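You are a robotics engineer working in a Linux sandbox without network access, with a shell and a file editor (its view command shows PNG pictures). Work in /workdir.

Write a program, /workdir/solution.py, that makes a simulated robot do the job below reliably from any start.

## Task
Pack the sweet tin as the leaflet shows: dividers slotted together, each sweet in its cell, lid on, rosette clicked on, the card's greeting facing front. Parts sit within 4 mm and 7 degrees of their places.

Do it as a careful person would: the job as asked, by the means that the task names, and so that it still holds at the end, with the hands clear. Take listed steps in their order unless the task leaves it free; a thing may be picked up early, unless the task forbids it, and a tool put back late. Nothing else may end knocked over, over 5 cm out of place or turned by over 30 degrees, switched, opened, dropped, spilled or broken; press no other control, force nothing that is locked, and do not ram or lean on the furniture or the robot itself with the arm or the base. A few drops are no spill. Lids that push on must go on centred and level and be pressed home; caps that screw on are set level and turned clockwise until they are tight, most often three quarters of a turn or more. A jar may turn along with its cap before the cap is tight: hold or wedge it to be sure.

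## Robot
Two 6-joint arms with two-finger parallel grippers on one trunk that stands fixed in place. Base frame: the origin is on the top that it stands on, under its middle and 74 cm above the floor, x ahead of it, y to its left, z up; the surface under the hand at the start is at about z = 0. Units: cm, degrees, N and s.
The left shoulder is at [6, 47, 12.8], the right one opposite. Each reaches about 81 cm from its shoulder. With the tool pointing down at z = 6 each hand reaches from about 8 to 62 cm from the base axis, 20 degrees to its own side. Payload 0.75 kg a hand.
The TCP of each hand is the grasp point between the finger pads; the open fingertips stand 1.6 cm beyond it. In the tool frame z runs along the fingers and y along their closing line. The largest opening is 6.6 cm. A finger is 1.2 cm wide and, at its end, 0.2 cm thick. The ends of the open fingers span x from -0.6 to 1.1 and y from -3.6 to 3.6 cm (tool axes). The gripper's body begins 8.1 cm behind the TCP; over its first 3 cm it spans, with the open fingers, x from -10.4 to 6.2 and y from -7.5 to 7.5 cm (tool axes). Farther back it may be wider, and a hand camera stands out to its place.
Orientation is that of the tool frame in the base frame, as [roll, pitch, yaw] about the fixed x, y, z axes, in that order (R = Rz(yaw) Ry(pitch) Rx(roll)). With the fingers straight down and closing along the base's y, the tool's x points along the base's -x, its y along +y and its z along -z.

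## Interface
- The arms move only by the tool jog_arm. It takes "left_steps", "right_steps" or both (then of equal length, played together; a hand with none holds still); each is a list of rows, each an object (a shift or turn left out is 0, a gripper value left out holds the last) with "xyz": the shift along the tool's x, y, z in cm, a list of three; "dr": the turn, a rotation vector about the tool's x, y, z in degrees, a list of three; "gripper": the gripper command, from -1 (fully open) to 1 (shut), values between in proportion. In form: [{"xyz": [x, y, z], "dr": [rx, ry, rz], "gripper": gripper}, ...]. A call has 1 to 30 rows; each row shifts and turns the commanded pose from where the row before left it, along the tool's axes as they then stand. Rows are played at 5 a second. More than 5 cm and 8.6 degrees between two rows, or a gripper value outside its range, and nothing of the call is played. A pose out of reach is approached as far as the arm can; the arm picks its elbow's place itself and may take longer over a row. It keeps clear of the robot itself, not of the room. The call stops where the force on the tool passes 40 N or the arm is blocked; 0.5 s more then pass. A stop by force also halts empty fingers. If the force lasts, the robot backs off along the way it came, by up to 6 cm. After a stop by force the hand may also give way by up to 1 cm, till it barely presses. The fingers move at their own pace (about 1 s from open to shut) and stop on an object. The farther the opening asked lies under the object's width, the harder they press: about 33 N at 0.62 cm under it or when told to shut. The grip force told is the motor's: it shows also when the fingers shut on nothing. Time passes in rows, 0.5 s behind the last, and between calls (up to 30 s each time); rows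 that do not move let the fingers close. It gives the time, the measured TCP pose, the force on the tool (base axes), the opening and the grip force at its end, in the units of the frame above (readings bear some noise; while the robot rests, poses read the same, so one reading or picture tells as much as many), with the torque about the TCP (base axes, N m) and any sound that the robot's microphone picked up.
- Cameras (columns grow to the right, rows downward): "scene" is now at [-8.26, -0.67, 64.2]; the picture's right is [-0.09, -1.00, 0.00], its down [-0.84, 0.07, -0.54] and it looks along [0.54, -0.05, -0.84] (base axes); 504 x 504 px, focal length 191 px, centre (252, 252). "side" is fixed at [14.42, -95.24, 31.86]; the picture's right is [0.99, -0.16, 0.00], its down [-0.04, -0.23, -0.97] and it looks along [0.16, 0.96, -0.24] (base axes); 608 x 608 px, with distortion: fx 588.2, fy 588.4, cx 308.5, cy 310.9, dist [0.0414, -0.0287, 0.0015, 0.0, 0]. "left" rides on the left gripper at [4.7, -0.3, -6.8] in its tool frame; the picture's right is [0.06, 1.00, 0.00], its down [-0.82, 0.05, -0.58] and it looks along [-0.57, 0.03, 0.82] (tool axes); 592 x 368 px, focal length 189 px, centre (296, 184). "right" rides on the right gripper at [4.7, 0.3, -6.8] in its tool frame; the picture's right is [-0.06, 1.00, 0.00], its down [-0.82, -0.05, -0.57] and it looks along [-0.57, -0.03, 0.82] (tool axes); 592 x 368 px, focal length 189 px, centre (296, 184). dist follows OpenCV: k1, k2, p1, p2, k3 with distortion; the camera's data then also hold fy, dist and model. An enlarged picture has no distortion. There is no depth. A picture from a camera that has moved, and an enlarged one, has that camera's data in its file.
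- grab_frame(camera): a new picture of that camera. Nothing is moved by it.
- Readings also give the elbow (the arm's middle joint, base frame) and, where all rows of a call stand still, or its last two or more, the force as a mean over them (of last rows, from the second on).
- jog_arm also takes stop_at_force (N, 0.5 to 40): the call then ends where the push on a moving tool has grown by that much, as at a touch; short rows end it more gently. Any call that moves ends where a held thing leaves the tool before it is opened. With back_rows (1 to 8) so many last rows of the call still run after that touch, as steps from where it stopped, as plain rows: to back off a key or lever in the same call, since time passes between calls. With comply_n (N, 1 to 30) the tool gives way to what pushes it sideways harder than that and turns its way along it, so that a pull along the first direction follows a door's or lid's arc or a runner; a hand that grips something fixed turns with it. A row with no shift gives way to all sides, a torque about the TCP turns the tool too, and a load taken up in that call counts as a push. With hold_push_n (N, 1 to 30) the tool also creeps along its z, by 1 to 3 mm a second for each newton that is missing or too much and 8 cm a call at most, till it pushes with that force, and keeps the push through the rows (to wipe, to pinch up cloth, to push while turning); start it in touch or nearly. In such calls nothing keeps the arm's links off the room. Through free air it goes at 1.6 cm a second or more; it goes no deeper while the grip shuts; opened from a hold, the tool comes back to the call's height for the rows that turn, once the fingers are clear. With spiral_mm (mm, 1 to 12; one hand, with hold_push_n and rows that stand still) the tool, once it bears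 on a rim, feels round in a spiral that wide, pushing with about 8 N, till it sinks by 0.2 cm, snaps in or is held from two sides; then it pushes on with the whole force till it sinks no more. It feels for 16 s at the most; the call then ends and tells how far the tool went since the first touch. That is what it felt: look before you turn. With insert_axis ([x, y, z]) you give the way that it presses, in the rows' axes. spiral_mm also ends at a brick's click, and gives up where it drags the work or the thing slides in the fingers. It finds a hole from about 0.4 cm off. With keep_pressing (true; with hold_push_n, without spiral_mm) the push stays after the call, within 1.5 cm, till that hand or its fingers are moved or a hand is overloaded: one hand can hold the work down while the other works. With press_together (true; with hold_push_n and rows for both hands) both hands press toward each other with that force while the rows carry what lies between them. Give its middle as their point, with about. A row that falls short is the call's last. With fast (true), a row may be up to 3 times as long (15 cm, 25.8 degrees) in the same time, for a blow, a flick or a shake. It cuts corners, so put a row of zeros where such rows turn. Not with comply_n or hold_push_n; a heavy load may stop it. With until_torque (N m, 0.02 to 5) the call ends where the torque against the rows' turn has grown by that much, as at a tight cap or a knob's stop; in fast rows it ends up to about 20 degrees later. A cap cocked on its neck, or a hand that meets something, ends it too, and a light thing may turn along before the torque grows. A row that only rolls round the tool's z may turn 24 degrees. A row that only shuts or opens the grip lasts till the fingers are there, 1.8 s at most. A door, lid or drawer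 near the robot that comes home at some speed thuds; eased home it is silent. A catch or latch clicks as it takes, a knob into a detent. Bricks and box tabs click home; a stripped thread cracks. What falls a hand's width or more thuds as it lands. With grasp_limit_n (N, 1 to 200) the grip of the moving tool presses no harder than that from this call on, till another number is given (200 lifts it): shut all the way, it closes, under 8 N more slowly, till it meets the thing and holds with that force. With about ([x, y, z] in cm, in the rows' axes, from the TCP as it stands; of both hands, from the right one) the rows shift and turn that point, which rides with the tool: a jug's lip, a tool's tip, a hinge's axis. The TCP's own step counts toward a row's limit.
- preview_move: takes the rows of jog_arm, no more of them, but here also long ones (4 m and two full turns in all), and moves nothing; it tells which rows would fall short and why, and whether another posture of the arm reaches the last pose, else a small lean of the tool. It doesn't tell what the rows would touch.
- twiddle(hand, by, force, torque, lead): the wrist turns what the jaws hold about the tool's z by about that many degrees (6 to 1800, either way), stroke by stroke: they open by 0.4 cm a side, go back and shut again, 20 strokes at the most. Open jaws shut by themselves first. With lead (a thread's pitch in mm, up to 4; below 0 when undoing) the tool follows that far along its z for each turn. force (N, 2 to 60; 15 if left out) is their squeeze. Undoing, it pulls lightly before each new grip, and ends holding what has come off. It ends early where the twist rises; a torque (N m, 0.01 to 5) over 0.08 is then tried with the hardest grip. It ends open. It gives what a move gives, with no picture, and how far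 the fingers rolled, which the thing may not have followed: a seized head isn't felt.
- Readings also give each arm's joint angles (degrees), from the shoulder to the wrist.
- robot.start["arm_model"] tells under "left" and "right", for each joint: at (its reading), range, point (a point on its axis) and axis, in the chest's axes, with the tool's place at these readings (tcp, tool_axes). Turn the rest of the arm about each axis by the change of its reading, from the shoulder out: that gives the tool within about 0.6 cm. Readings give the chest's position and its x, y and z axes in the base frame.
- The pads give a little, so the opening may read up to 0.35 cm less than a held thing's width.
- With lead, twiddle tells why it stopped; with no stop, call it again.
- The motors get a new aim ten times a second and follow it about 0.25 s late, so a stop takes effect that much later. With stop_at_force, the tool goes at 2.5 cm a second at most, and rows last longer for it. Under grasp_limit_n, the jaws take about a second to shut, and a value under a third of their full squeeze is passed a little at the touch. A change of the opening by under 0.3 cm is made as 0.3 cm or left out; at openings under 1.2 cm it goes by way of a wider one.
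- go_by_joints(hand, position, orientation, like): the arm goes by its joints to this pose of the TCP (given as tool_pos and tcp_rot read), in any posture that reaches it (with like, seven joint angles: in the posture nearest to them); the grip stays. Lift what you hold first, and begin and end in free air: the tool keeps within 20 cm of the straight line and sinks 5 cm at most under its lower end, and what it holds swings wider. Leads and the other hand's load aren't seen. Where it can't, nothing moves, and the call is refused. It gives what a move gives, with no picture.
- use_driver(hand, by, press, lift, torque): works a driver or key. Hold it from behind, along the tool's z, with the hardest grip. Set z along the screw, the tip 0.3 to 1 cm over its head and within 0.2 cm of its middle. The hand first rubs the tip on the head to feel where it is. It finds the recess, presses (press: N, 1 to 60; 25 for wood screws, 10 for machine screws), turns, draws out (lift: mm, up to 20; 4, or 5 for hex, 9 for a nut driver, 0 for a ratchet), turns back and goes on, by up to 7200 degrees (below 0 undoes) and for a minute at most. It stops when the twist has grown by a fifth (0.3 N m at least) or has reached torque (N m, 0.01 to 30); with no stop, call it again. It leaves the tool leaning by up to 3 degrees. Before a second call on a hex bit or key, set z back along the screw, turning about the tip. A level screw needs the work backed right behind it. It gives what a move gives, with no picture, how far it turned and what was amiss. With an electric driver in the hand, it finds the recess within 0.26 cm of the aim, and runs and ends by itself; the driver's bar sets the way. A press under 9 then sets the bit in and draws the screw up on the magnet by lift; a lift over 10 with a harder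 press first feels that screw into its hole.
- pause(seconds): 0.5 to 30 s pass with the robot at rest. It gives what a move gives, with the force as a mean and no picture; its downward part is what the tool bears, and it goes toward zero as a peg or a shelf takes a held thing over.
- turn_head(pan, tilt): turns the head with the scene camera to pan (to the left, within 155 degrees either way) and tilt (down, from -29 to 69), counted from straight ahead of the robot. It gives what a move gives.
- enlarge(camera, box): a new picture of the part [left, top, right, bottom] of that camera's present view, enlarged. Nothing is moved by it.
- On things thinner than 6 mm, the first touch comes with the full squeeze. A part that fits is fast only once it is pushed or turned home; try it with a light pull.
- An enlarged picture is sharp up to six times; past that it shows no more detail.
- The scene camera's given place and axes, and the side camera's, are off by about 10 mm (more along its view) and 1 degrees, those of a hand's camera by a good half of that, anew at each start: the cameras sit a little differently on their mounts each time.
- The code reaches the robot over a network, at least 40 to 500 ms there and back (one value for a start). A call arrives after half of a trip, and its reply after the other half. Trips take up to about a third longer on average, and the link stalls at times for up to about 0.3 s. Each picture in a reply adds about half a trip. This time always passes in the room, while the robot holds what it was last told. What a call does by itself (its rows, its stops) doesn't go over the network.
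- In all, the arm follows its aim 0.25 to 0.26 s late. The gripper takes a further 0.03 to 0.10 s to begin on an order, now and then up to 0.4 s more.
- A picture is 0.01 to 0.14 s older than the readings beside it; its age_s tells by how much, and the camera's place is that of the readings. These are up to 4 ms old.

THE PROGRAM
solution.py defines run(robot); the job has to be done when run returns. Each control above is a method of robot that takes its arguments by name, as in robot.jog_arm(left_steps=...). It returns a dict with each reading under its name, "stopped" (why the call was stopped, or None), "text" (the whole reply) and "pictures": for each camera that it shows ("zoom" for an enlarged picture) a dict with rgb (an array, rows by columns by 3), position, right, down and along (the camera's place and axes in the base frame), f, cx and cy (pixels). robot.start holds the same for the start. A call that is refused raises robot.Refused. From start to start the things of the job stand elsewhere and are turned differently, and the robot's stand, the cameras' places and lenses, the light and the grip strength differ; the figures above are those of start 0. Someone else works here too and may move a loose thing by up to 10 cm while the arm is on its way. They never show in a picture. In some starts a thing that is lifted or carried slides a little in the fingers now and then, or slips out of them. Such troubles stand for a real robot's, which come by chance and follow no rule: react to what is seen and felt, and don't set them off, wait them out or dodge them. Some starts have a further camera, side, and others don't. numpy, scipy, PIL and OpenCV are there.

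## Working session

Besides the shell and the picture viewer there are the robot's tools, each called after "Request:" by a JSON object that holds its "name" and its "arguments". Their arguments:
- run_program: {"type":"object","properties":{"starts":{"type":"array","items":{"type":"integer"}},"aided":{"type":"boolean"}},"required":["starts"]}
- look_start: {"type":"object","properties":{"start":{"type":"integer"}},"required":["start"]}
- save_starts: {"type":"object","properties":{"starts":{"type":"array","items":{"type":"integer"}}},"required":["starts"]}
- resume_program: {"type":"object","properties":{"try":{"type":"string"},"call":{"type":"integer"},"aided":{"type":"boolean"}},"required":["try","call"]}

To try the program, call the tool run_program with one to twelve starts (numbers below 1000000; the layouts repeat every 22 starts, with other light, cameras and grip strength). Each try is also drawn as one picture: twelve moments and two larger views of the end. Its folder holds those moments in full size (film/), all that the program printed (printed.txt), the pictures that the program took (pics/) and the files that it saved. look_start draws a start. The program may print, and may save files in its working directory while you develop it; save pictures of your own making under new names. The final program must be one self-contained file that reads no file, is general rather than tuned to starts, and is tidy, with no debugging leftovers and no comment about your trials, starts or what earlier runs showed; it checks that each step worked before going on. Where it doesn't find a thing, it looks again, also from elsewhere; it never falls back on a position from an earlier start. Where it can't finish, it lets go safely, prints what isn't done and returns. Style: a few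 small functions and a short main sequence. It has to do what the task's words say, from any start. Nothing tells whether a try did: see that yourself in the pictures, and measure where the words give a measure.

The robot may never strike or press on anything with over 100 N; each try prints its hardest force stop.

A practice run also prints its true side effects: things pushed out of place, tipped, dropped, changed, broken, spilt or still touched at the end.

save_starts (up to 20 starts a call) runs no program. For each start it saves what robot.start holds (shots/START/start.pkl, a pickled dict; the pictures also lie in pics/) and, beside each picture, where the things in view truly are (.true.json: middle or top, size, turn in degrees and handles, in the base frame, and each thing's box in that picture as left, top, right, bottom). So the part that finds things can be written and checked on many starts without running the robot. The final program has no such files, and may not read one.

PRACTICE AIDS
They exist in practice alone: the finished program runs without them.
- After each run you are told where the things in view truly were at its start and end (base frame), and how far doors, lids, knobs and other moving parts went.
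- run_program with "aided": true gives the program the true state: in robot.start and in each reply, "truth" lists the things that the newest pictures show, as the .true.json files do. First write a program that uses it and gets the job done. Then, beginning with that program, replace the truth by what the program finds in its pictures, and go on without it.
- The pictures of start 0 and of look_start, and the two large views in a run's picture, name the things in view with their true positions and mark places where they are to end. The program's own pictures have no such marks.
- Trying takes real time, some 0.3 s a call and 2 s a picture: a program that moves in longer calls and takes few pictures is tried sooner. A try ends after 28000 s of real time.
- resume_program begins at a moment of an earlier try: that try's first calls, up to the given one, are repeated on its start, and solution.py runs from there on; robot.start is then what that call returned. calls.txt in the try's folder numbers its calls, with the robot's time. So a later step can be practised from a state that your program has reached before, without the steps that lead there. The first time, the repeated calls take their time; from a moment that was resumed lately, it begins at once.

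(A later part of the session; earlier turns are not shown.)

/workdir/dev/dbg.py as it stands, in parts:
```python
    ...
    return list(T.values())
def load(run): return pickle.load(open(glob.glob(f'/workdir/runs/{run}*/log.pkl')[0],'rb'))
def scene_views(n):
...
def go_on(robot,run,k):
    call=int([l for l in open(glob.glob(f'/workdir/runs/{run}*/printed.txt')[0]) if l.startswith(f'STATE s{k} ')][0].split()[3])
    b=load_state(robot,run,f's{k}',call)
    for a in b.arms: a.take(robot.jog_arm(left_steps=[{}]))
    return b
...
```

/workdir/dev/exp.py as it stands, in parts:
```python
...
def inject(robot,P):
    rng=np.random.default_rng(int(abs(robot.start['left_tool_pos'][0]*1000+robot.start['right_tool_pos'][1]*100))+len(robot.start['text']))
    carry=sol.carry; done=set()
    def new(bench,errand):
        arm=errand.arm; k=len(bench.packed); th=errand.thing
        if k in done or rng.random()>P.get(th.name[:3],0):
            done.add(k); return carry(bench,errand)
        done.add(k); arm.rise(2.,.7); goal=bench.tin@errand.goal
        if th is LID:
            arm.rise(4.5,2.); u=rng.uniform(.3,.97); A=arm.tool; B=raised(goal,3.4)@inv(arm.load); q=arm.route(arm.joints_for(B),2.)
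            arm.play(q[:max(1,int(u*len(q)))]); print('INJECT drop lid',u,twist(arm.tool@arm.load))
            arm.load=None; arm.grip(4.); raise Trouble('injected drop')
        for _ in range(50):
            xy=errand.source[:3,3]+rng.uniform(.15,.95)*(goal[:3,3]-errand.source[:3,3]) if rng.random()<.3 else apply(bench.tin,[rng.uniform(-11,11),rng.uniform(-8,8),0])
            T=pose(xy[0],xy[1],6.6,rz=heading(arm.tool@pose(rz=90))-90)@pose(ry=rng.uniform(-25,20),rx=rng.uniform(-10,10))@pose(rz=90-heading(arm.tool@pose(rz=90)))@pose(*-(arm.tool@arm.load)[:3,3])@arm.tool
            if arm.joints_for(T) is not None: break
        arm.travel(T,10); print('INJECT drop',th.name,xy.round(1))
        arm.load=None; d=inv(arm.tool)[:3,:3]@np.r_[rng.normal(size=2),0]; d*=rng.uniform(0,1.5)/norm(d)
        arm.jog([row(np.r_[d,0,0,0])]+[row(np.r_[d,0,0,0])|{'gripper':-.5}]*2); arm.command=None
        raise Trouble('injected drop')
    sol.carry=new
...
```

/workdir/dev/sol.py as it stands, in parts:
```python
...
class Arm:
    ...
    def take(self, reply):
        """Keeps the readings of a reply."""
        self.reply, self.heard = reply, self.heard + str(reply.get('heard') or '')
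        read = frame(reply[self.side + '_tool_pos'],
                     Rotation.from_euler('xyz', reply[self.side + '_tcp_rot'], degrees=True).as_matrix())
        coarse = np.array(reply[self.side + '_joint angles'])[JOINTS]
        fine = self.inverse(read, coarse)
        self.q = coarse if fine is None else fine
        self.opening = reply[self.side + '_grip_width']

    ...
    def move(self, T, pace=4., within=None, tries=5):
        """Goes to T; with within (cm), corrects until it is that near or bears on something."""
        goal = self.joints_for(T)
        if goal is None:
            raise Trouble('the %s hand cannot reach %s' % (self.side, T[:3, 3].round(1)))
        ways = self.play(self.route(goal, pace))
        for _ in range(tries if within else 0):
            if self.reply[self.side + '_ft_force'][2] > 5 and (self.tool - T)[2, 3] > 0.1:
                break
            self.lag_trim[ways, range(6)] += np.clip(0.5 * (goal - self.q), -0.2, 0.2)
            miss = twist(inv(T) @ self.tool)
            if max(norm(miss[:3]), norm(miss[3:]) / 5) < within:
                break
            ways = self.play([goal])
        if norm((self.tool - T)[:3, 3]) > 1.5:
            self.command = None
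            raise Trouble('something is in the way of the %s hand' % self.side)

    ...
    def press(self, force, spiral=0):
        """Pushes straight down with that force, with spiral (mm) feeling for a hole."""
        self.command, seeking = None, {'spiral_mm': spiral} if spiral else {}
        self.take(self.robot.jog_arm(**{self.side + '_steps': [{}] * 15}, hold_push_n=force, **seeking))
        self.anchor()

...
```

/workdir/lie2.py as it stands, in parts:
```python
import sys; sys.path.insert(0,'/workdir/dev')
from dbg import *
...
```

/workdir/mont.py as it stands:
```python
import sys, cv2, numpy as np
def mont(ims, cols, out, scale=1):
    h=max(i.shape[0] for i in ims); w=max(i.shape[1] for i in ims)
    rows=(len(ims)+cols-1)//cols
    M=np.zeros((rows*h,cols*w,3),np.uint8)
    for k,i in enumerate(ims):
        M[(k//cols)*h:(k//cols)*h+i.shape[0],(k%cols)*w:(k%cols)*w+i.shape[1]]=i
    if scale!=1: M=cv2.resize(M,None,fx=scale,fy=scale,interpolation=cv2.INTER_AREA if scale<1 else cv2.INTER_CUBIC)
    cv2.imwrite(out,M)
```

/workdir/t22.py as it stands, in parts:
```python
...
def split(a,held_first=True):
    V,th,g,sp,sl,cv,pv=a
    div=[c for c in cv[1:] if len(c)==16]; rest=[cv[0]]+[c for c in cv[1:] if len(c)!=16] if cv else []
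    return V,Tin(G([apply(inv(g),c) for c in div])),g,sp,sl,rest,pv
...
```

View /workdir/v/a.png

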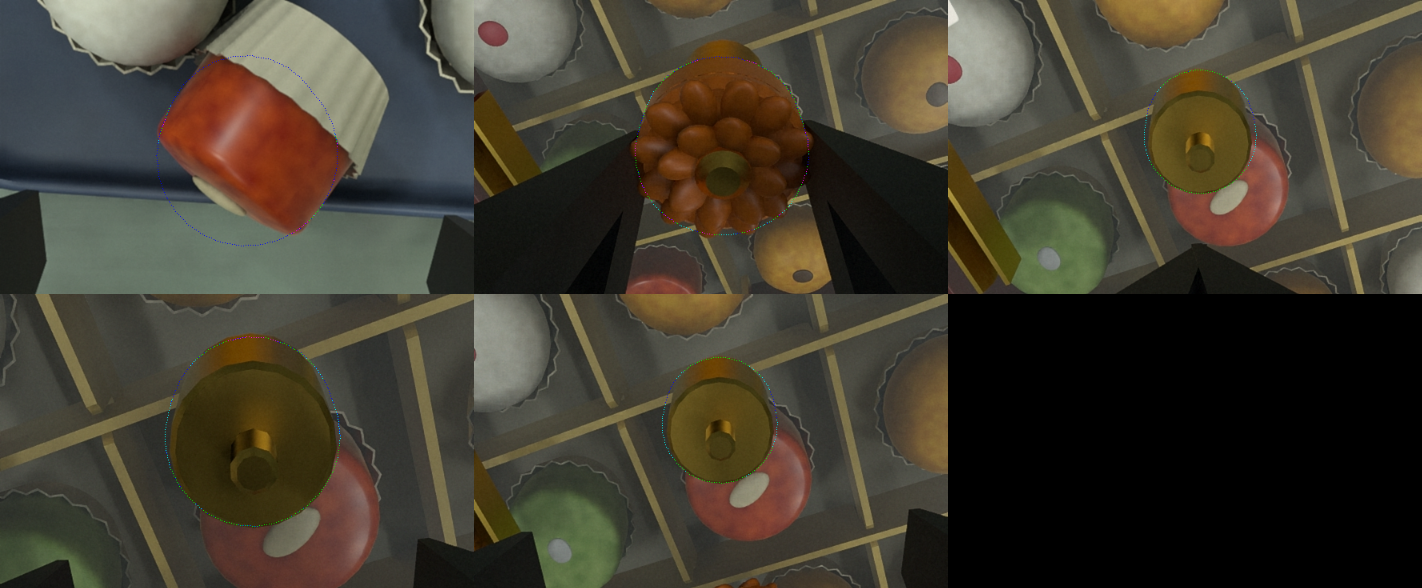

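```bash
cd /workdir; python - <<'E'
import sys,re; sys.path.insert(0,'/workdir/dev')
from dbg import *
for d in sorted(glob.glob('runs/03[4-9]_*')+glob.glob('runs/04[014]_*')):
    try: log=pickle.load(open(d+'/log.pkl','rb'))
    except Exception as e: continue
    for i,(k,a,r,_) in enumerate(log):
        if k=='jog_arm' and a.get('spiral_mm') and isinstance(r,dict):
            s='left' if 'left_steps' in a else 'right'
            p=[x[2] for x in log[:i] if x[0]=='jog_arm'][-1]
            t=' '.join(l for l in r['text'].split('\n') if not l.startswith(('left_','right_','time','chest','head ')))
            t=re.sub(r'\s+',' ',t)
            print(d[5:],s[0],np.subtract(r[s+'_tool_pos'],p[s+'_tool_pos']),'%.1fs'%(r['time']-p['time']),p[s+'_ft_force'],r[s+'_grip_width'],t[:260])
E
```

```text
036_start25 r [ 0.06 -0.02 -0.94] 6.1s [-1.6, -3.6, -2.6] 3.02 right joints allow a turn about the tool's z of: [180.0, -170.0] the right tool went since the first touch: [0.02, -0.17, -0.87] heard: snap stopped in row 15 (right hand): it sank and bears again, or is held from two sides; the commanded pose is now the measu
039_start70 r [-0.04  0.04 -0.87] 4.9s [-0.1, -0.8, -0.9] 3.04 right joints allow a turn about the tool's z of: [170.0, -170.0] the right tool went since the first touch: [-0.07, -0.09, -0.84] heard: snap stopped in row 15 (right hand): it sank and bears again, or is held from two sides; the commanded pose is now the meas
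039_start74 r [-0.04  0.24 -1.3 ] 3.9s [0.1, -0.5, -1.4] 3.03 right joints allow a turn about the tool's z of: [170.0, -170.0] the right tool went since the first touch: [-0.05, 0.11, -1.04] heard: snap stopped in row 15 (right hand): it sank and bears again, or is held from two sides; the commanded pose is now the measu
039_start75 r [ 0.12  0.02 -3.36] 7.9s [0.4, -0.4, 0.8] 2.64 right joints allow a turn about the tool's z of: [180.0, -160.0] the right tool went since the first touch: [0.02, -0.06, -2.96] heard: snap stopped in row 15 (right hand): it sank and bears again, or is held from two sides; the commanded pose is now the measu
040_start71 r [ 0.08  0.05 -0.87] 5.6s [0.0, 0.8, -0.9] 3.02 right joints allow a turn about the tool's z of: [170.0, -170.0] the right tool went since the first touch: [-0.02, -0.14, -0.83] heard: snap stopped in row 15 (right hand): it sank and bears again, or is held from two sides; the commanded pose is now the meas
040_start79 r [ 0.    0.15 -0.95] 5.5s [-1.5, -4.0, -2.9] 3.05 right joints allow a turn about the tool's z of: [170.0, -170.0] the right tool went since the first touch: [-0.03, 0.03, -0.84] heard: snap stopped in row 15 (right hand): it sank and bears again, or is held from two sides; the commanded pose is now the measu
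040_start84 r [ 0.08  0.6  -2.73] 5.9s [1.7, 5.8, 0.0] 2.61 right joints allow a turn about the tool's z of: [170.0, -170.0] the right tool went since the first touch: [0.14, 0.5, -2.16] heard: snap stopped in row 15 (right hand): it sank and bears again, or is held from two sides; the commanded pose is now the measure
040_start91 r [ 0.08  0.3  -0.67] 3.4s [-0.3, 0.8, -0.8] 3.04 right joints allow a turn about the tool's z of: [180.0, -160.0] the right tool went since the first touch: [0.04, 0.2, -0.15] heard: snap stopped in row 15 (right hand): it sank and bears again, or is held from two sides; the commanded pose is now the measure
041_start83 r [ 0.01  0.   -0.77] 5.3s [-1.6, -3.2, -0.6] 3.03 right joints allow a turn about the tool's z of: [180.0, -170.0] the right tool went since the first touch: [-0.06, -0.17, -0.73] stopped in row 15 (right hand): it sank and bears again, or is held from two sides; the commanded pose is now the measured one
041_start88 r [-0.11  0.12 -0.99] 3.6s [1.0, 0.0, -1.3] 3.02 right joints allow a turn about the tool's z of: [170.0, -170.0] the right tool went since the first touch: [-0.12, 0.03, -0.81] heard: snap stopped in row 14 (right hand): it sank and bears again, or is held from two sides; the commanded pose is now the measu
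041_start89 r [-0.06  0.22 -0.81] 3.6s [0.3, -0.7, -1.4] 3.04 right joints allow a turn about the tool's z of: [180.0, -170.0] the right tool went since the first touch: [-0.05, 0.1, -0.71] heard: snap stopped in row 14 (right hand): it sank and bears again, or is held from two sides; the commanded pose is now the measur
041_start97 r [ 0.21  0.67 -2.89] 5.7s [2.4, 7.9, 1.2] 2.65 right joints allow a turn about the tool's z of: [180.0, -160.0] the right tool went since the first touch: [0.1, 0.57, -2.28] heard: snap stopped in row 15 (right hand): it sank and bears again, or is held from two sides; the commanded pose is now the measure
044_start104 r [ 0.06  0.02 -0.93] 4.9s [1.3, 5.4, 0.3] 3.04 right joints allow a turn about the tool's z of: [170.0, -170.0] the right tool went since the first touch: [0.04, -0.02, -0.78] heard: snap stopped in row 15 (right hand): it sank and bears again, or is held from two sides; the commanded pose is now the measu
044_start105 r [ 0.45  1.16 -1.06] 13.5s [0.2, 3.0, 0.7] 3.04 right joints allow a turn about the tool's z of: [170.0, -170.0] the right tool went since the first touch: [0.45, 1.06, -0.98] stopped in row 15 (right hand): it sank and bears again, or is held from two sides; the commanded pose is now the measured one
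044_start106 r [-0.02  0.13 -1.13] 7.6s [-1.5, -5.0, -3.3] 3.04 right joints allow a turn about the tool's z of: [170.0, -170.0] the right tool went since the first touch: [-0.06, -0.08, -0.9] heard: snap stopped in row 15 (right hand): it sank and bears again, or is held from two sides; the commanded pose is now the measu
```

```bash
cd /workdir && wc -l src/*.py && cat src/g_job.py
```

```text
   61 src/a_geometry.py
  227 src/b_arm.py
  289 src/c_vision.py
  312 src/d_things.py
   81 src/e_cameras.py
  340 src/f_bench.py
  116 src/fb_strays.py
  216 src/g_job.py
 1642 total


# ---------------------------------------------------------------- getting ready

FAR_STATIONS = [(-12, 8, 14, -50, 0), (-8, 8, 13, -90, 0), (-10, 14, 12, -60, 0)]
STATIONS = [(0, 6, 12, -90, 0), (2, 12, 15, -100, -10), (-4, 5, 11, 0, 0), (0, -2, 12, 60, 20), (6, 6, 11, -160, 10),
            (0, 18, 13, -80, 0)]


def calibrate(bench, arm, stations):
    """Learns the arm's camera mount and joint offsets by looking at the tin from stations; gives the views."""
    (x, y), s, mounts, sightings, views = bench.tin[:2, 3], arm.sign, [], [], []
    bench.park(but=arm)
    arm.grip(FULL_OPENING)
    for dx, dy, z, yaw, tilt in stations:
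        T = hand(x + dx, y + dy * s, z, yaw * s, tilt)
        if arm.reaches(T):
            arm.travel(T, 9)
            view = arm.camera.look()
            views.append(view)
            mounts += [mount for mount in [fit_mount(arm, view)] if mount is not None]
            fit = Fit([view], TIN, bench.tin, FREE, 1.5 if sightings else 3.)
            if mounts and fit.quality > 0.6:
                arm.camera.balance(view, fit.pose)
                sightings.append((arm.q, inv(view.place) @ fit.pose, fit.doubt))
                view.place = bench.tin @ inv(fit.pose) @ view.place
                misses = fit_joint_offsets(arm, np.median(mounts, 0), bench.tin, sightings)
    if len(sightings) < 0.6 * len(views) or not views or np.std(misses) > 2.5:
        raise Trouble('the %s hand does not see the tin where it should be' % arm.side)
    print('calibrated', arm.side, len(sightings), np.std(misses).round(2), arm.offsets.round(2), twist(arm.base).round(2), len(mounts), np.median(mounts, 0), np.ptp(mounts, axis=0)[:3])  #D
    return views


def find_berth(bench):
    """A free place for the tin, square to the robot, where both hands reach all over it."""
    taken, quarters = bench.clutter(), round(heading(bench.tin) / 90)
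    places = [pose(20 if quarters % 2 else 22, y, rz=90 * quarters) for y in np.arange(-8, 10, 0.2)]
    return max(places, key=lambda T: TIN.beyond(apply(inv(T), taken)).min(initial=1.) - 0.05 * abs(T[1, 3] - 2 * (quarters % 2 == 0)))


def wall_grasp(bench, goal):
    """A free hand and its grasp on a wall of the tin, by which it can slide the tin to goal."""
    walls = [pose(rz=90 * k) @ pose(x=(TIN.extent[k % 2] - TIN.wall) / 2) for k in range(4)]
    grasps = [wall @ hand(0, 0, TIN.height + 0.4, yaw) for wall in walls for yaw in (-90, 90)]
    options = [(arm.effort(bench.tin @ G) + arm.effort(goal @ G) + 0.1 * (bench.tin @ G)[0, 3], arm, G)
               for arm in bench.arms if arm.load is None for G in grasps]
    for cost, arm, grasp in sorted(options, key=lambda option: option[0]):
        arm.grip(TIN.opening)
        if cost < 100 and arm.reaches(raised(bench.tin @ grasp, 4), bench.tin @ grasp, goal @ grasp):
            return arm, grasp
    return None, None


def draw_tin_near(bench):
    """Where the tin stands off its berth, a free hand takes it by a wall and slides it there."""
    goal = find_berth(bench)
    print('tin', twist(bench.tin), 'berth', twist(goal))  #D
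    if bench.closed or apart(TIN, bench.tin, goal) < 3:
        return
    arm, grasp = wall_grasp(bench, goal)
    if arm is None:
        return
    if not bench.ready:
        calibrate(bench, arm, FAR_STATIONS)
    take(bench, arm, TIN, bench.tin, grasp)
    arm.load, start = None, on_table(arm.tool @ inv(grasp))
    for share in (0.3, 0.65, 1):
        arm.move(start @ pose(*share * twist(inv(start) @ goal)) @ grasp, 1.5, 0.3 if share == 1 else None)
    let_go(arm, TIN)
    bench.locate_tin()


def get_ready(bench):
    """Brings the tin within reach, tunes both arms by it and finds its front."""
    bench.locate_tin()
    bench.survey()
    draw_tin_near(bench)
    before = bench.tin
    views = [view for arm in bench.arms for view in calibrate(bench, arm, STATIONS)] + [bench.locate_tin()]
    if apart(TIN, before, bench.tin) > 0.5:
        raise Trouble('the tin has moved')
    bench.tin, bench.ready = right_way_round(views, TIN, bench.tin), True
    print('ready', twist(bench.tin))  #D


# ---------------------------------------------------------------- the job

CHART = ['RGWR', 'YRYG', 'WYGW']
FILLING = ([(LONG, pose(0, y, TIN.floor)) for y in (2.75, -2.75)]
           + [(SHORT, pose(x, 0, TIN.floor, rz=90)) for x in (-5.5, 5.5, 0)]
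           + [(sweet, pose(5.5 * c - 8.25, 5.5 - 5.5 * r, TIN.floor))
              for letter, sweet in SWEETS.items() for r in range(3) for c in range(4) if CHART[r][c] == letter])
STEPS = FILLING + [(LID, pose(z=LID.seat)), (ROSETTE, pose(z=LID.seat + LID.knob)),
                   (CARD, pose(0, LID.slot, LID.seat + LID.plate))]


def remaining(bench, steps=STEPS):
    return [(thing, place) for thing, place in steps if all(norm((place - P)[:3, 3]) > 0.1 for _, P in bench.packed)]


def seated(thing, goal, found):
    miss = twist(inv(goal) @ found)
    return norm(miss[:2]) < thing.leeway and miss[2] < 0.35 and norm(miss[3:]) < 4


def sources(bench, thing):
    """Where to fetch such a thing from; one that has strayed into the tin comes first."""
    needed = sum(other is thing for other, _ in remaining(bench))
    for look in (bench.survey, bench.tour):
        if len(bench.find(thing)) < needed:
            look()
            bench.find(thing)
            bench.seek(thing)
        for _ in range(4):
            if len(bench.find(thing)) >= needed or not isinstance(thing, Sweet) or not recover(bench, thing):
                break
    for lift in thing.perches:
        if not bench.find(thing):
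            bench.seek(thing, lift, 5 * thing.oblong)
    found = bench.find(thing)
    if len(found) < needed and bench.errand and bench.errand.arrived:
        raise Trouble('a %s has gone astray' % thing.name)
    return [T for T in found if bench.holds(T)] or found


def install(bench, thing, place):
    """Brings one thing to its place, going on from wherever an earlier go was broken off."""
    for _ in range(4):
        errand = bench.errand
        if errand is None or errand.arm.load is None:
            found = inspect(bench, errand) if errand and errand.arrived else None
            if found is not None and seated(thing, errand.goal, found) and thing.sound in errand.arm.heard:
                bench.packed.append((thing, errand.goal))
                bench.errand, bench.tried = None, []
                return
            errand = bench.errand = plan(bench, thing, sources(bench, thing) if found is None else [bench.tin @ found], place)
            errand.arrived = found is not None
            bench.loose[thing] = [T for T in bench.find(thing) if norm((T - errand.source)[:2, 3]) > 1]
            bench.views = []
            take(bench, errand.arm, thing, errand.source, errand.grasp)
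        put(bench, errand)
    raise Trouble('the %s does not sit right' % thing.name)


def recheck(bench):
    """Looks over the filled tin, and takes the sweets off the record that no longer sit in their places."""
    view = bench.locate_tin()
    for sweet, goal in those(Sweet, bench.packed):
        found = Fit([view], sweet, bench.tin @ goal, sweet.rest, 0.8).pose
        print('recheck', sweet.name, sweet.stands([view], found), twist(inv(bench.tin @ goal) @ found)[:3])  #D
        if not (sweet.stands([view], found) and seated(sweet, bench.tin @ goal, found)):
            found = inspect(bench, plan(bench, sweet, [bench.tin @ goal], goal))
            if found is None or not seated(sweet, goal, found):
                bench.packed = [(thing, place) for thing, place in bench.packed if place is not goal]


def put_back(bench):
    """Sets down what a hand still holds where it was taken from."""
    errand = bench.errand
    if errand and errand.arm.load is not None:
        arm, T = errand.arm, errand.source @ inv(errand.arm.load)
        arm.travel(raised(T, 6), 9)
        with suppress(Trouble):
            arm.move(T, 0.6)
        let_go(arm, errand.thing)


def draw_back(bench):
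    """Takes both hands up and out of the way; a hand that holds something keeps it."""
    for arm in bench.arms:
        if arm.tool[2, 3] < 12:
            if arm.load is None:
                arm.grip(min(arm.opening + 0.8, FULL_OPENING))
            arm.rise(12 - arm.tool[2, 3])
    bench.park()


def persist(bench, step, *details):
    """Does a step; after any trouble, draws back, takes stock and tries again."""
    for go in range(8):
        try:
            if go:
                draw_back(bench)
            if go and bench.ready:
                with suppress(Trouble):
                    bench.locate_tin()
                bench.survey()
                draw_tin_near(bench)
            return step(bench, *details)
        except (Trouble, bench.robot.Refused) as error:
            print('TROUBLE', error)  #D
            trouble = error
    raise Trouble(trouble)


def pack(bench, steps):
    for thing, place in remaining(bench, steps):
        persist(bench, install, thing, place)


def run(robot):
    bench = Bench(robot)
    try:
        persist(bench, get_ready)
        pack(bench, FILLING)
        persist(bench, recheck)
        pack(bench, STEPS)
    except Trouble as trouble:
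        print('Not done, as %s: %s' % (trouble, ', '.join(thing.name for thing, _ in remaining(bench))))
    for step in (put_back, draw_back, draw_back):
        with suppress(Trouble, robot.Refused):
            step(bench)


def said(arm):  #D
    return [l for l in arm.reply['text'].split('\n') if not l.startswith(('left_', 'right_', 'time', 'chest', 'head'))]  #D
```

```bash
cd /workdir && cat src/f_bench.py src/fb_strays.py
```

```text
# ---------------------------------------------------------------- the bench

TABLE = (29, 2), (27, 52)
HEAD_POSES = [(0, 58), (18, 66), (-18, 50)]
TOUR = [(14, 26, 0), (33, 26, 0), (30, 8, -150), (18, 12, -80)]


def apart(thing, A, B):
    """How far any corner of the thing moves between two poses."""
    corners = box(*np.outer(thing.extent, [-0.5, 0.5]) * thing.oblong, [0, thing.height])
    return norm(apply(A, corners) - apply(B, corners), axis=1).max()


def those(kind, things):
    return [(thing, T) for thing, T in things if isinstance(thing, kind)]


class Bench:
    """The robot, its last survey of the table, and the tin with what has gone into it."""

    def __init__(self, robot):
        self.robot, self.scene = robot, Camera(robot)
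        self.arms = Arm(robot, 'left'), Arm(robot, 'right')
        self.tiles, self.views, self.loose, self.tried = [], [], {}, []
        self.tin, self.ready, self.packed, self.errand = None, False, [], None

    @property
    def closed(self):
        return any(thing is LID for thing, _ in self.packed)

    def contents(self, tin=None):
        return [(thing, (self.tin if tin is None else tin) @ place) for thing, place in self.packed]

    def looks(self, tin, others=()):
        """What the tin is known by just now, and the bodies that hide parts of that."""
        if self.closed:
            return CLOSED_TIN, bodies([*others, *those(Rosette, self.contents(tin))])
        shell = GlazedTin if those(Lid, others) else Tin
        return shell(Grid(those(Divider, self.packed))), bodies([*others, *those(Sweet, self.contents(tin))])

    def park(self, but=None):
        for arm in self.arms:
            if arm is not but:
                arm.park()

    def survey(self):
        """Pictures the table from the head in enlarged tiles, with the arms out of the way."""
        self.park()
        self.scene.look()
        self.tiles = [self.scene.zoom(box([x, x + 29], [y, y + 38], [0, 4])) for x in (2, 29) for y in (-53, -17, 19)]
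        self.views, self.loose = self.tiles, {}

    def tour(self):
        """Pictures the table from elsewhere: from each hand in turn, held high over it."""
        self.views = []
        for arm in self.arms:
            self.park(but=arm)
            arm.grip(FULL_OPENING)
            for T in filter(arm.reaches, [hand(x, y * arm.sign, 17, yaw * arm.sign, 15) for x, y, yaw in TOUR]):
                arm.travel(T, 14)
                self.views.append(arm.camera.look())

    def nearest(self, point):
        """Those of the last pictures of the table that were taken nearest to a point."""
        least = min((norm(view.place[:3, 3] - point) for view in self.views if view.takes_in(point)), default=np.inf)
        return [view for view in self.views if norm(view.place[:3, 3] - point) < 1.3 * least]

    def find(self, thing):
        """Where such things stand free, going by the last pictures of the table."""
        if thing not in self.loose:
            if not self.views:
                self.survey()
            self.loose[thing] = []
            self.seek(thing)
        return self.loose[thing]

    def seek(self, thing, lift=0., slant=0.):
        """Notes such things that stand on the table or, with lift (cm), that have come to lie on the tin."""
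        spread = (1, 1, 0.2 + slant / 6, slant, slant, 8 * thing.oblong)
        avoid = [] if lift else [(self.tin, np.add(LID.extent, 1))]
        for guess in search(self.views, thing, *TABLE, avoid, most=10, lift=lift):
            views = self.nearest(guess[:3, 3])
            fit = Fit(views, thing, guess, spread, 1.2)
            if thing.label is not None:
                fit = Fit(views, thing, right_way_round(views, thing, fit.pose), spread, 0.4)
            if (fit.quality > 0.7 and thing.stands(views, fit.pose) and (lift or not self.holds(fit.pose))
                    and all(norm((fit.pose - T)[:2, 3]) > 2 for T in self.loose[thing])):
                self.loose[thing].append(fit.pose)

    def clutter(self):
        """The points of the table between the trays that something other than the tin covers."""
        points, _ = colour_map([], None, (25, 0), (18, 24), 0, 0.2)
        rgb = np.max([view.colours(view.pixels(points)) for view in self.tiles], 0)
        tint = cv2.blur(rgb / (rgb[..., 1:2] + 1), (3, 3))
        own = np.min([TIN.beyond(apply(inv(self.tin), points - [behind, 0, 0])) for behind in (0, 2.5)], 0) < 0.2
        taken = (abs(tint - np.median(tint[~own], 0)).max(-1) > 0.08) & ~own
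        return points[cv2.morphologyEx(taken.astype(np.uint8), cv2.MORPH_OPEN, np.ones((5, 5))) > 0]

    def wariness(self, T):
        """A cost for taking hold at the tool pose T where much the same has been tried in this step."""
        return 0.3 * sum(norm(twist(inv(tool) @ T) / [2, 2, 1, 8, 8, 25]) < 1 for tool in self.tried)

    def holds(self, T):
        """Whether the pose T lies in or over the tin."""
        return TIN.beyond((inv(self.tin) @ T)[:3, 3]) < 0

    def encloses(self, T):
        """Whether the pose T lies under the lid of the closed tin."""
        return self.closed and self.holds(T) and T[2, 3] < LID.seat + 0.4

    def opening(self, thing, T):
        """How wide the fingers open round the thing at T: inside the tin, no wider than need be."""
        return thing.width + thing.release if self.holds(T) else thing.opening

    def locate_tin(self):
        """Finds the tin with the head's camera and levels that camera by it; gives the picture."""
        self.park()
        for pan, tilt in HEAD_POSES:
            self.robot.turn_head(pan=pan, tilt=tilt)
            view = self.tin_in(self.scene.look())
            if view:
                return view
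        self.robot.turn_head(pan=HEAD_POSES[0][0], tilt=HEAD_POSES[0][1])
        raise Trouble('the tin is not to be seen')

    def tin_in(self, wide):
        for guess in search([wide], CLOSED_TIN if self.closed else TIN, *TABLE, cell=0.3, most=3):
            if self.tin is not None and abs(wrap(heading(guess) - heading(self.tin))) > 90:
                guess = guess @ pose(rz=180)
            if not self.packed:
                self.scene.balance(wide, guess)
            view, (shell, covers) = self.scene.zoom_on(TIN, guess, 3), self.looks(guess)
            fit = best_fit([view], shell, guess, FREE, 1.5, covers, enough=0.7, also=2 * box([-1, 0, 1], [-1, 0, 1], [0]))
            if fit.quality > 0.7:
                self.tin = on_table(fit.pose)
                self.scene.levelling = self.tin @ inv(fit.pose) @ self.scene.levelling
                view.place = self.tin @ inv(fit.pose) @ view.place
                return view
        return None

    def sight_tin(self, views, others=()):
        """The tin's pose as a hand's camera has it, with those other things before it."""
        shell, covers = self.looks(self.tin, others)
        fit = Fit(views, shell, self.tin, (0.3, 0.3, 0.1, 0.3, 0.3, 0.7), 1., covers)
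        if min(fit.shares) < 0.33:
            raise Trouble('the tin is not where it was')
        self.tin = on_table(fit.pose)
        return fit.pose


# ---------------------------------------------------------------- taking and putting

class Errand:
    """A thing's way from its source to its goal (in the tin's frame), the arm and its grasp on the thing."""

    def __init__(self, thing, source, goal, arm, grasp):
        self.thing, self.source, self.goal, self.arm, self.grasp = thing, source, goal, arm, grasp
        self.arrived = False


def crowding(tool, fingers, things):
    """A cost that grows as the fingers, with the tool at that pose, come near those things."""
    gap = min(thing.distance(apply(inv(T) @ tool, fingers)).min() for thing, T in things)
    return 15 * max(0, 0.35 - gap) ** 2


def plan(bench, thing, sources, place):
    """The easiest errand from one of the sources to the place in the tin."""
    inside = [(TIN, bench.tin), *bench.contents()]
    around = inside + [(sweet, T) for sweet in SWEETS.values() if isinstance(thing, Sweet) for T in bench.find(sweet)]

    def rank(arm, grasp, poses, things):
        ranked = []
        for T in poses:
            cost = arm.effort(raised(T @ grasp, thing.heights[0])) + bench.wariness(T @ grasp)
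            if cost < 100:
                near = [(other, P) for other, P in things if other is TIN or 1 < norm((P - T)[:2, 3]) < 14]
                ranked.append((cost + crowding(T @ grasp, sweeps[bench.opening(thing, T)], near), T))
        return sorted(ranked, key=lambda entry: entry[0])[:3]

    sweeps = {opening: Fingers(opening).sweep(thing.width) for opening in (thing.opening, thing.width + thing.release)}
    options = []
    for arm in bench.arms:
        for grasp in thing.grasps:
            picks = rank(arm, grasp, [T @ pose(rz=turn) for T in sources for turn in thing.turns], around)
            puts = rank(arm, grasp, [bench.tin @ place @ pose(rz=turn) for turn in thing.turns], inside)
            slant_and_height = norm(grasp[:2, 2]) + 2 * apply(grasp, PADS)[2]
            options += [(a + b + slant_and_height, arm, T, grasp, P) for a, T in picks for b, P in puts]
    for cost, arm, T, grasp, P in sorted(options, key=lambda option: option[0])[:24]:
        bench.park(but=arm)
        arm.grip(bench.opening(thing, T))
        if all(arm.reaches(raised(Q @ grasp, thing.heights[0]), Q @ grasp) for Q in (T, P)):
            print('plan', thing.name, arm.side, round(cost, 2), twist(T), twist(P), twist(pose(ry=180) @ grasp)[3:])  #D
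            bench.tried.append(T @ grasp)
            return Errand(thing, T, inv(bench.tin) @ P, arm, grasp)
    raise Trouble('no hand can bring the %s to its place' % thing.name if sources else 'no %s is to be seen' % thing.name)


def centred(thing, held):
    """The pose in the hand that a thing takes on as the pads close on it."""
    if thing.width == thing.extent[1] and thing.oblong:
        twisted = np.degrees(np.cross(held[:3, 1] * np.sign(held[1, 1]), [0, 1, 0]))
        held = pose(*PADS, *twisted) @ inv(pose(*PADS)) @ held
    return pose(y=-held[1, 3]) @ held


def take(bench, arm, thing, T, grasp):
    """Steers the hand down to the thing by sight and grips it."""
    bench.park(but=arm)
    arm.grip(bench.opening(thing, T))
    in_tin = inv(bench.tin) @ T

    def sight(T, slack=1.5, sag=0.3):
        if thing.lookout is not None and bench.holds(T):
            return bench.sight_tin([arm.camera.look()], [(thing, T)]) @ in_tin
        fit = best_fit(arm.camera.study(thing, T), thing, T, (1, 1, sag, 0, 0, 4 * thing.oblong), slack)
        if fit.quality < 0.6 or fit.seen < 20 or bench.encloses(fit.pose):
            raise Trouble('the %s is not where it was' % thing.name)
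        return fit.pose

    clear = max(thing.height, bench.holds(T) * TIN.height - T[2, 3]) - apply(grasp, [0, 0, 1.6])[2] + 0.7
    arm.travel(raised(T @ grasp, clear + 2.5), 9)
    for height in (clear, 0):
        for _ in range(4):
            before, T = T, sight(T)
            if height or apart(thing, before, T) < 0.4:
                break
            arm.move(raised(T @ grasp, clear), 2., 0.15)
        arm.move(raised(T @ grasp, height), 2. if height else 0.7, 0.15)
    T = sight(T, 0.6, 0.03 if thing is CARD else 0.3)
    if norm((T @ grasp - arm.tool)[:3, 3]) > 0.8:
        raise Trouble('the %s is not between the fingers' % thing.name)
    width = arm.grip(0, thing.squeeze)
    print('took', thing.name, width, twist(inv(T @ grasp) @ arm.tool).round(2))  #D
    if not thing.width - 0.4 < width < thing.width + 0.3:
        raise Trouble('the fingers did not close on the %s' % thing.name)
    arm.load = centred(thing, inv(arm.tool) @ T)


def let_go(arm, thing):
    """Opens the fingers clear of the thing and draws them up."""
    arm.load = None
    arm.grip(min(max(arm.opening, thing.width - 0.2) + thing.release, FULL_OPENING))
    arm.rise(4.)


def carry(bench, errand):
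    """Draws the thing up from where it stood and brings it over its goal."""
    arm, thing = errand.arm, errand.thing
    top = max(T[2, 3] + other.height for other, T in [(CARD, pose(z=TRAY)), *bench.contents()])
    overs = [raised(bench.tin @ errand.goal, thing.heights[0] + up) @ inv(arm.load) for up in (0.4, 1, 1.6)]
    arm.rise(2., 0.7)
    arm.travel(max(overs, key=lambda T: T[2, 3] - arm.effort(T)), top + 2 + (arm.tool - arm.tool @ arm.load)[2, 3])


def sight_load(arm, thing, views, covers):
    """How the thing sits in the hand; as before, if that is not to be made out."""
    fit = best_fit(views, thing, arm.tool @ arm.load, thing.play, 0.8, covers, apply(inv(arm.load), PADS), 0.6)
    return inv(arm.tool) @ fit.pose if fit.quality > 0.4 and fit.seen > 40 else arm.load


def line_up(bench, errand, nudge):
    """Lowers the held thing in stages, lining it up by sight at each; gives its goal in the room.

    A divider is measured only above the rim, as the walls shade its ends farther down."""
    arm, thing, stage = errand.arm, errand.thing, 0
    for _ in range(12):
        views = arm.camera.study(thing, arm.tool @ arm.load)
        tin = bench.sight_tin(views[:1], [(thing, arm.tool @ arm.load)])
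        if stage == 0 or not isinstance(thing, Divider):
            arm.load = sight_load(arm, thing, views, bodies(bench.contents(tin)) * thing.blends_in)
        goal = tin @ errand.goal @ pose(y=nudge)
        print('stage', stage, 'miss', twist(inv(raised(goal, thing.heights[stage])) @ arm.tool @ arm.load), 'held', twist(pose(ry=180) @ arm.load))  #D
        stage += apart(thing, arm.tool @ arm.load, raised(goal, thing.heights[stage])) < 2 * thing.tolerance
        if stage == len(thing.heights):
            return goal
        arm.move(raised(goal, thing.heights[stage]) @ inv(arm.load), 0.6, 0.7 * thing.tolerance)
    raise Trouble('the %s does not line up' % thing.name)


def goes_in(errand, goal):
    """Lowers the lined-up thing the rest of the way, unless it catches on something."""
    arm, thing = errand.arm, errand.thing
    top, bottom = thing.heights[-1], thing.drop
    for height in np.linspace(top, bottom, int((top - bottom) / 1.7) + 2)[1:]:
        T = raised(goal, height) @ inv(arm.load)
        arm.move(T, 0.6)
        print('down', twist(inv(goal) @ arm.tool @ arm.load), arm.reply[arm.side + '_ft_force'])  #D
        if not thing.push and (arm.tool - T)[2, 3] > (0.5 if height > bottom else thing.last_bit):
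            arm.rise(2.5, 0.7)
            return False
        if not thing.push and norm((arm.tool - T)[:3, 3]) > thing.tolerance:
            arm.move(T, 0.6, 0.7 * thing.tolerance, 3)
    return True


def press_on_top(arm, thing, T):
    """Presses the thing at T home with the ends of the shut fingers."""
    top = T @ pinch(0, thing.height + 0.5, heading(inv(T) @ arm.tool @ pose(rz=90)) - 90)
    arm.grip(0)
    arm.move(raised(top, 1.5), 1., 0.1)
    arm.press(30)
    arm.rise(4.)


def put(bench, errand):
    """Sets the held thing in its place, presses it home if it is a tight fit, and lets go."""
    arm, thing = errand.arm, errand.thing
    carry(bench, errand)
    errand.arrived, arm.heard = True, ''
    if not any(goes_in(errand, line_up(bench, errand, nudge)) for nudge in (0, 0.2, -0.2)):
        raise Trouble('the %s does not go in' % thing.name)
    if thing.push:
        arm.press(thing.push, thing.spiral)
        print('pressed', twist(inv(bench.tin @ errand.goal) @ arm.tool @ arm.load), arm.heard)  #D
    let_go(arm, thing)
    for _ in range(2):
        if thing.sound not in arm.heard:
            press_on_top(arm, thing, bench.tin @ errand.goal)


def inspect(bench, errand):
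    """The pose in the tin's frame at which the thing has come to rest; None if it is not by its goal."""
    arm, thing, goal = errand.arm, errand.thing, bench.tin @ errand.goal
    if thing.lookout is None:
        lookout = raised(goal @ errand.grasp, 5.)
    else:
        lookout = min((goal @ pose(rz=turn) @ thing.lookout for turn in (0, 180)), key=arm.effort)
        arm.grip(FULL_OPENING)
    if norm(twist(inv(lookout) @ arm.tool)) > 4:
        arm.move(lookout)
    views = arm.camera.study(thing, goal)
    tin = bench.tin if thing is LID else bench.sight_tin(views[:1], [(thing, goal)])
    covers = bodies(bench.contents(tin)) * thing.blends_in
    fit = best_fit(views, thing, tin @ errand.goal, thing.rest, 1., covers, also=thing.hitches)
    print('inspect', thing.name, round(fit.quality, 2), fit.shares, twist(inv(tin @ errand.goal) @ fit.pose))  #D
    found = right_way_round(views, thing, fit.pose) if thing is CARD else fit.pose
    return inv(tin) @ found if max(fit.shares) > 0.4 and thing.stands(views, found) else None


# ---------------------------------------------------------------- sweets that have tumbled

def tipped(T):
    return np.degrees(np.arccos(np.clip(T[2, 2], -1, 1)))


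def slanted_grasps(arm, middle, rolls=(0,)):
    """Tool poses within the arm's reach, from all round and at any slant, that have that point between the pads."""
    poses = [pose(*middle) @ pinch(0, 0, yaw, tilt, roll)
             for yaw in range(0, 360, 15) for tilt in (-35, -20, 0, 15, 28) for roll in rolls]
    return [T for T in poses if arm.effort(T) + arm.effort(raised(T, 6)) < 100]


def look_round(bench, arm, spot):
    """Close pictures of a spot from three sides."""
    bench.park(but=arm)
    arm.grip(FULL_OPENING)
    bearing, views = np.degrees(np.arctan2(*(spot - arm.shoulder)[1::-1])), []
    for turn in (-100, 0, 100):
        stations = [pose(*spot[:2], rz=bearing + turn) @ hand(-back, 0, 11, 0, tilt) for back, tilt in ((5, 0), (3, -15))]
        for T in filter(arm.reaches, stations):
            arm.travel(T, 11)
            arm.camera.look()
            views.append(arm.camera.zoom(spot + box([-4, 4], [-4, 4], [0])))
            break
    return views


def find_stray(bench, sweet, things):
    """The nearer arm and the lie of such a sweet that is not among the known things; None if none shows."""

    def lie_at(views, near):
        return lie(views, sweet, near, TIN.floor * bench.holds(pose(*near)), things)

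    last = max(bench.arms, key=lambda arm: arm.last_held[0]).last_held[1]
    patches = search(bench.views, sweet, *TABLE, [(T, (4, 4)) for other, T in things if other is sweet], most=12, least=0.05)
    spots = [apply(T, [0, 0, 2.3]) for T in patches if T[0, 3] < max(45, last[0] + 6)][:7]
    spots += list(apply(bench.tin, box([-8.25, -2.75, 2.75, 8.25], [-5.5, 0, 5.5], [2.5]))) * (bench.views is not bench.tiles)
    lies = [lie_at(bench.nearest(spot), spot) for spot in spots]
    print('patches', *['%s %d %.1f;' % (L[:3, 3].round(1), tipped(L), score) for L, score in lies if score > 1.5])  #D
    for _ in range(3):
        L, score = max(lies, key=lambda entry: entry[1] - 0.05 * norm(entry[0][:2, 3] - last[:2]), default=(None, 0))
        if L is None:
            break
        lies = [entry for entry in lies if norm((entry[0] - L)[:2, 3]) > 2 and entry[1] > 1.5]
        arm = min(bench.arms, key=lambda arm: norm(L[:3, 3] - arm.shoulder))
        views = look_round(bench, arm, L[:3, 3]) if score > 1.5 else []
        if views:
            L, score = lie_at(views, L[:3, 3])
            print('stray', sweet.name, len(views), L[:3, 3], tipped(L).round(), L[:3, 2], score.round(1))  #D
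            if score > 1.8:
                return arm, L
    return None, None


def tumbled_grasp(bench, arm, sweet, L, spot, things):
    """For a sweet that lies at L: the tool's pose and opening to take it, and the pose to set it on the spot with."""
    downs, skin, options = slanted_grasps(arm, spot), apply(L, sweet.skin()[0]), []
    near = [(thing, T) for thing, T in things if thing.oblong or norm((T - L)[:2, 3]) < 9]
    in_cell = bench.holds(L) and L[2, 3] < 3.5
    for T in slanted_grasps(arm, L[:3, 3], (0, -12, 12) if in_cell else (0,)):
        across = apply(inv(T), skin)[:, 1]
        T, opening = T @ pose(y=(across.min() + across.max()) / 2), np.ptp(across) + (0.45 if in_cell else 1)
        fingers, upright = Fingers(opening).sweep(np.ptp(across) - 0.2), T[:3, :3].T @ L[:3, 2]
        down = min(downs, key=lambda D: np.degrees(np.arccos(np.clip(D[2, :3] @ upright, -1, 1))) / 40 + 0.01 * norm(D[:3, 1] - T[:3, 1]))
        cost = tipped(down @ inv(T) @ L) / 40 + abs(upright[1]) + arm.effort(T) + arm.effort(down) + bench.wariness(T)
        options += [(cost + 0.6 * up + 2 * crowding(raised(T, up), fingers, near), raised(T, up), opening, down)
                    for up in (0, 0.4, 0.8, 1.2)]
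    for cost, T, opening, down in sorted(options, key=lambda option: option[0])[:16]:
        arm.grip(opening)
        if arm.reaches(raised(T, 6), T, raised(T, 6), raised(down, 6), down):
            print('stand up', round(cost, 2), twist(pose(ry=180) @ T)[3:], apply(T, PADS) - L[:3, 3], round(opening, 1), tipped(down @ inv(T) @ L).round(), spot)  #D
            return T, opening, down
    raise Trouble('no hand can get at the tumbled %s' % sweet.name)


def stand_up(bench, arm, sweet, L, things):
    """Takes a sweet that lies at L and sets it on a free spot, as nearly upright as the wrist can turn it."""
    taken = np.vstack([bench.clutter(), apply(bench.tin, box(np.arange(-11.3, 12), np.arange(-8.5, 9), [0]))])
    spots = box(np.arange(12, 37, 1.5), np.arange(-18, 19, 1.5), [sweet.middle])
    stretch, room = norm(spots - arm.shoulder, axis=1), norm(spots[:, None, :2] - taken[:, :2], axis=-1).min(1)
    spot = spots[np.argmax(np.minimum(room, 7) - 0.1 * stretch - 10 * (stretch > 53))]
    T, opening, down = tumbled_grasp(bench, arm, sweet, L, spot, things)
    bench.tried.append(T)
    arm.move(raised(T, 10.5 - T[2, 3]))
    arm.move(raised(T, 3.5), 2., 0.12)
    arm.move(T, 0.7, 0.15)
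    try:
        if not 2.7 < arm.grip(0, sweet.squeeze) < opening - 0.3:
            raise Trouble('the fingers did not close on the tumbled %s' % sweet.name)
        arm.load = centred(sweet, inv(arm.tool) @ L)
        print('took stray', arm.opening, twist(inv(T) @ arm.tool))  #D
        down = raised(down, 0.15 - apply(down @ arm.load, sweet.skin()[0])[:, 2].min())
        arm.rise(10 - arm.tool[2, 3], 1.)
        arm.move(raised(down, 10 - down[2, 3]), 2.)
        arm.move(down, 1., 0.2)
        arm.load = None
        arm.grip(arm.opening + 0.6)
    finally:
        let_go(arm, sweet)


def recover(bench, sweet):
    """Looks for such a sweet that has gone astray, and stands it up if need be; False if none shows."""
    things = [(TIN, bench.tin), *bench.contents(), *((other, T) for other in SWEETS.values() for T in bench.find(other))]
    arm, L = find_stray(bench, sweet, things)
    if L is None:
        return False
    if tipped(L) < 18 and L[2, 3] < 3.2:
        bench.loose[sweet].append(pose(*L[:2, 3], TIN.floor if bench.holds(L) else TRAY))
    else:
        stand_up(bench, arm, sweet, L, things)
        bench.survey()
    return True
```

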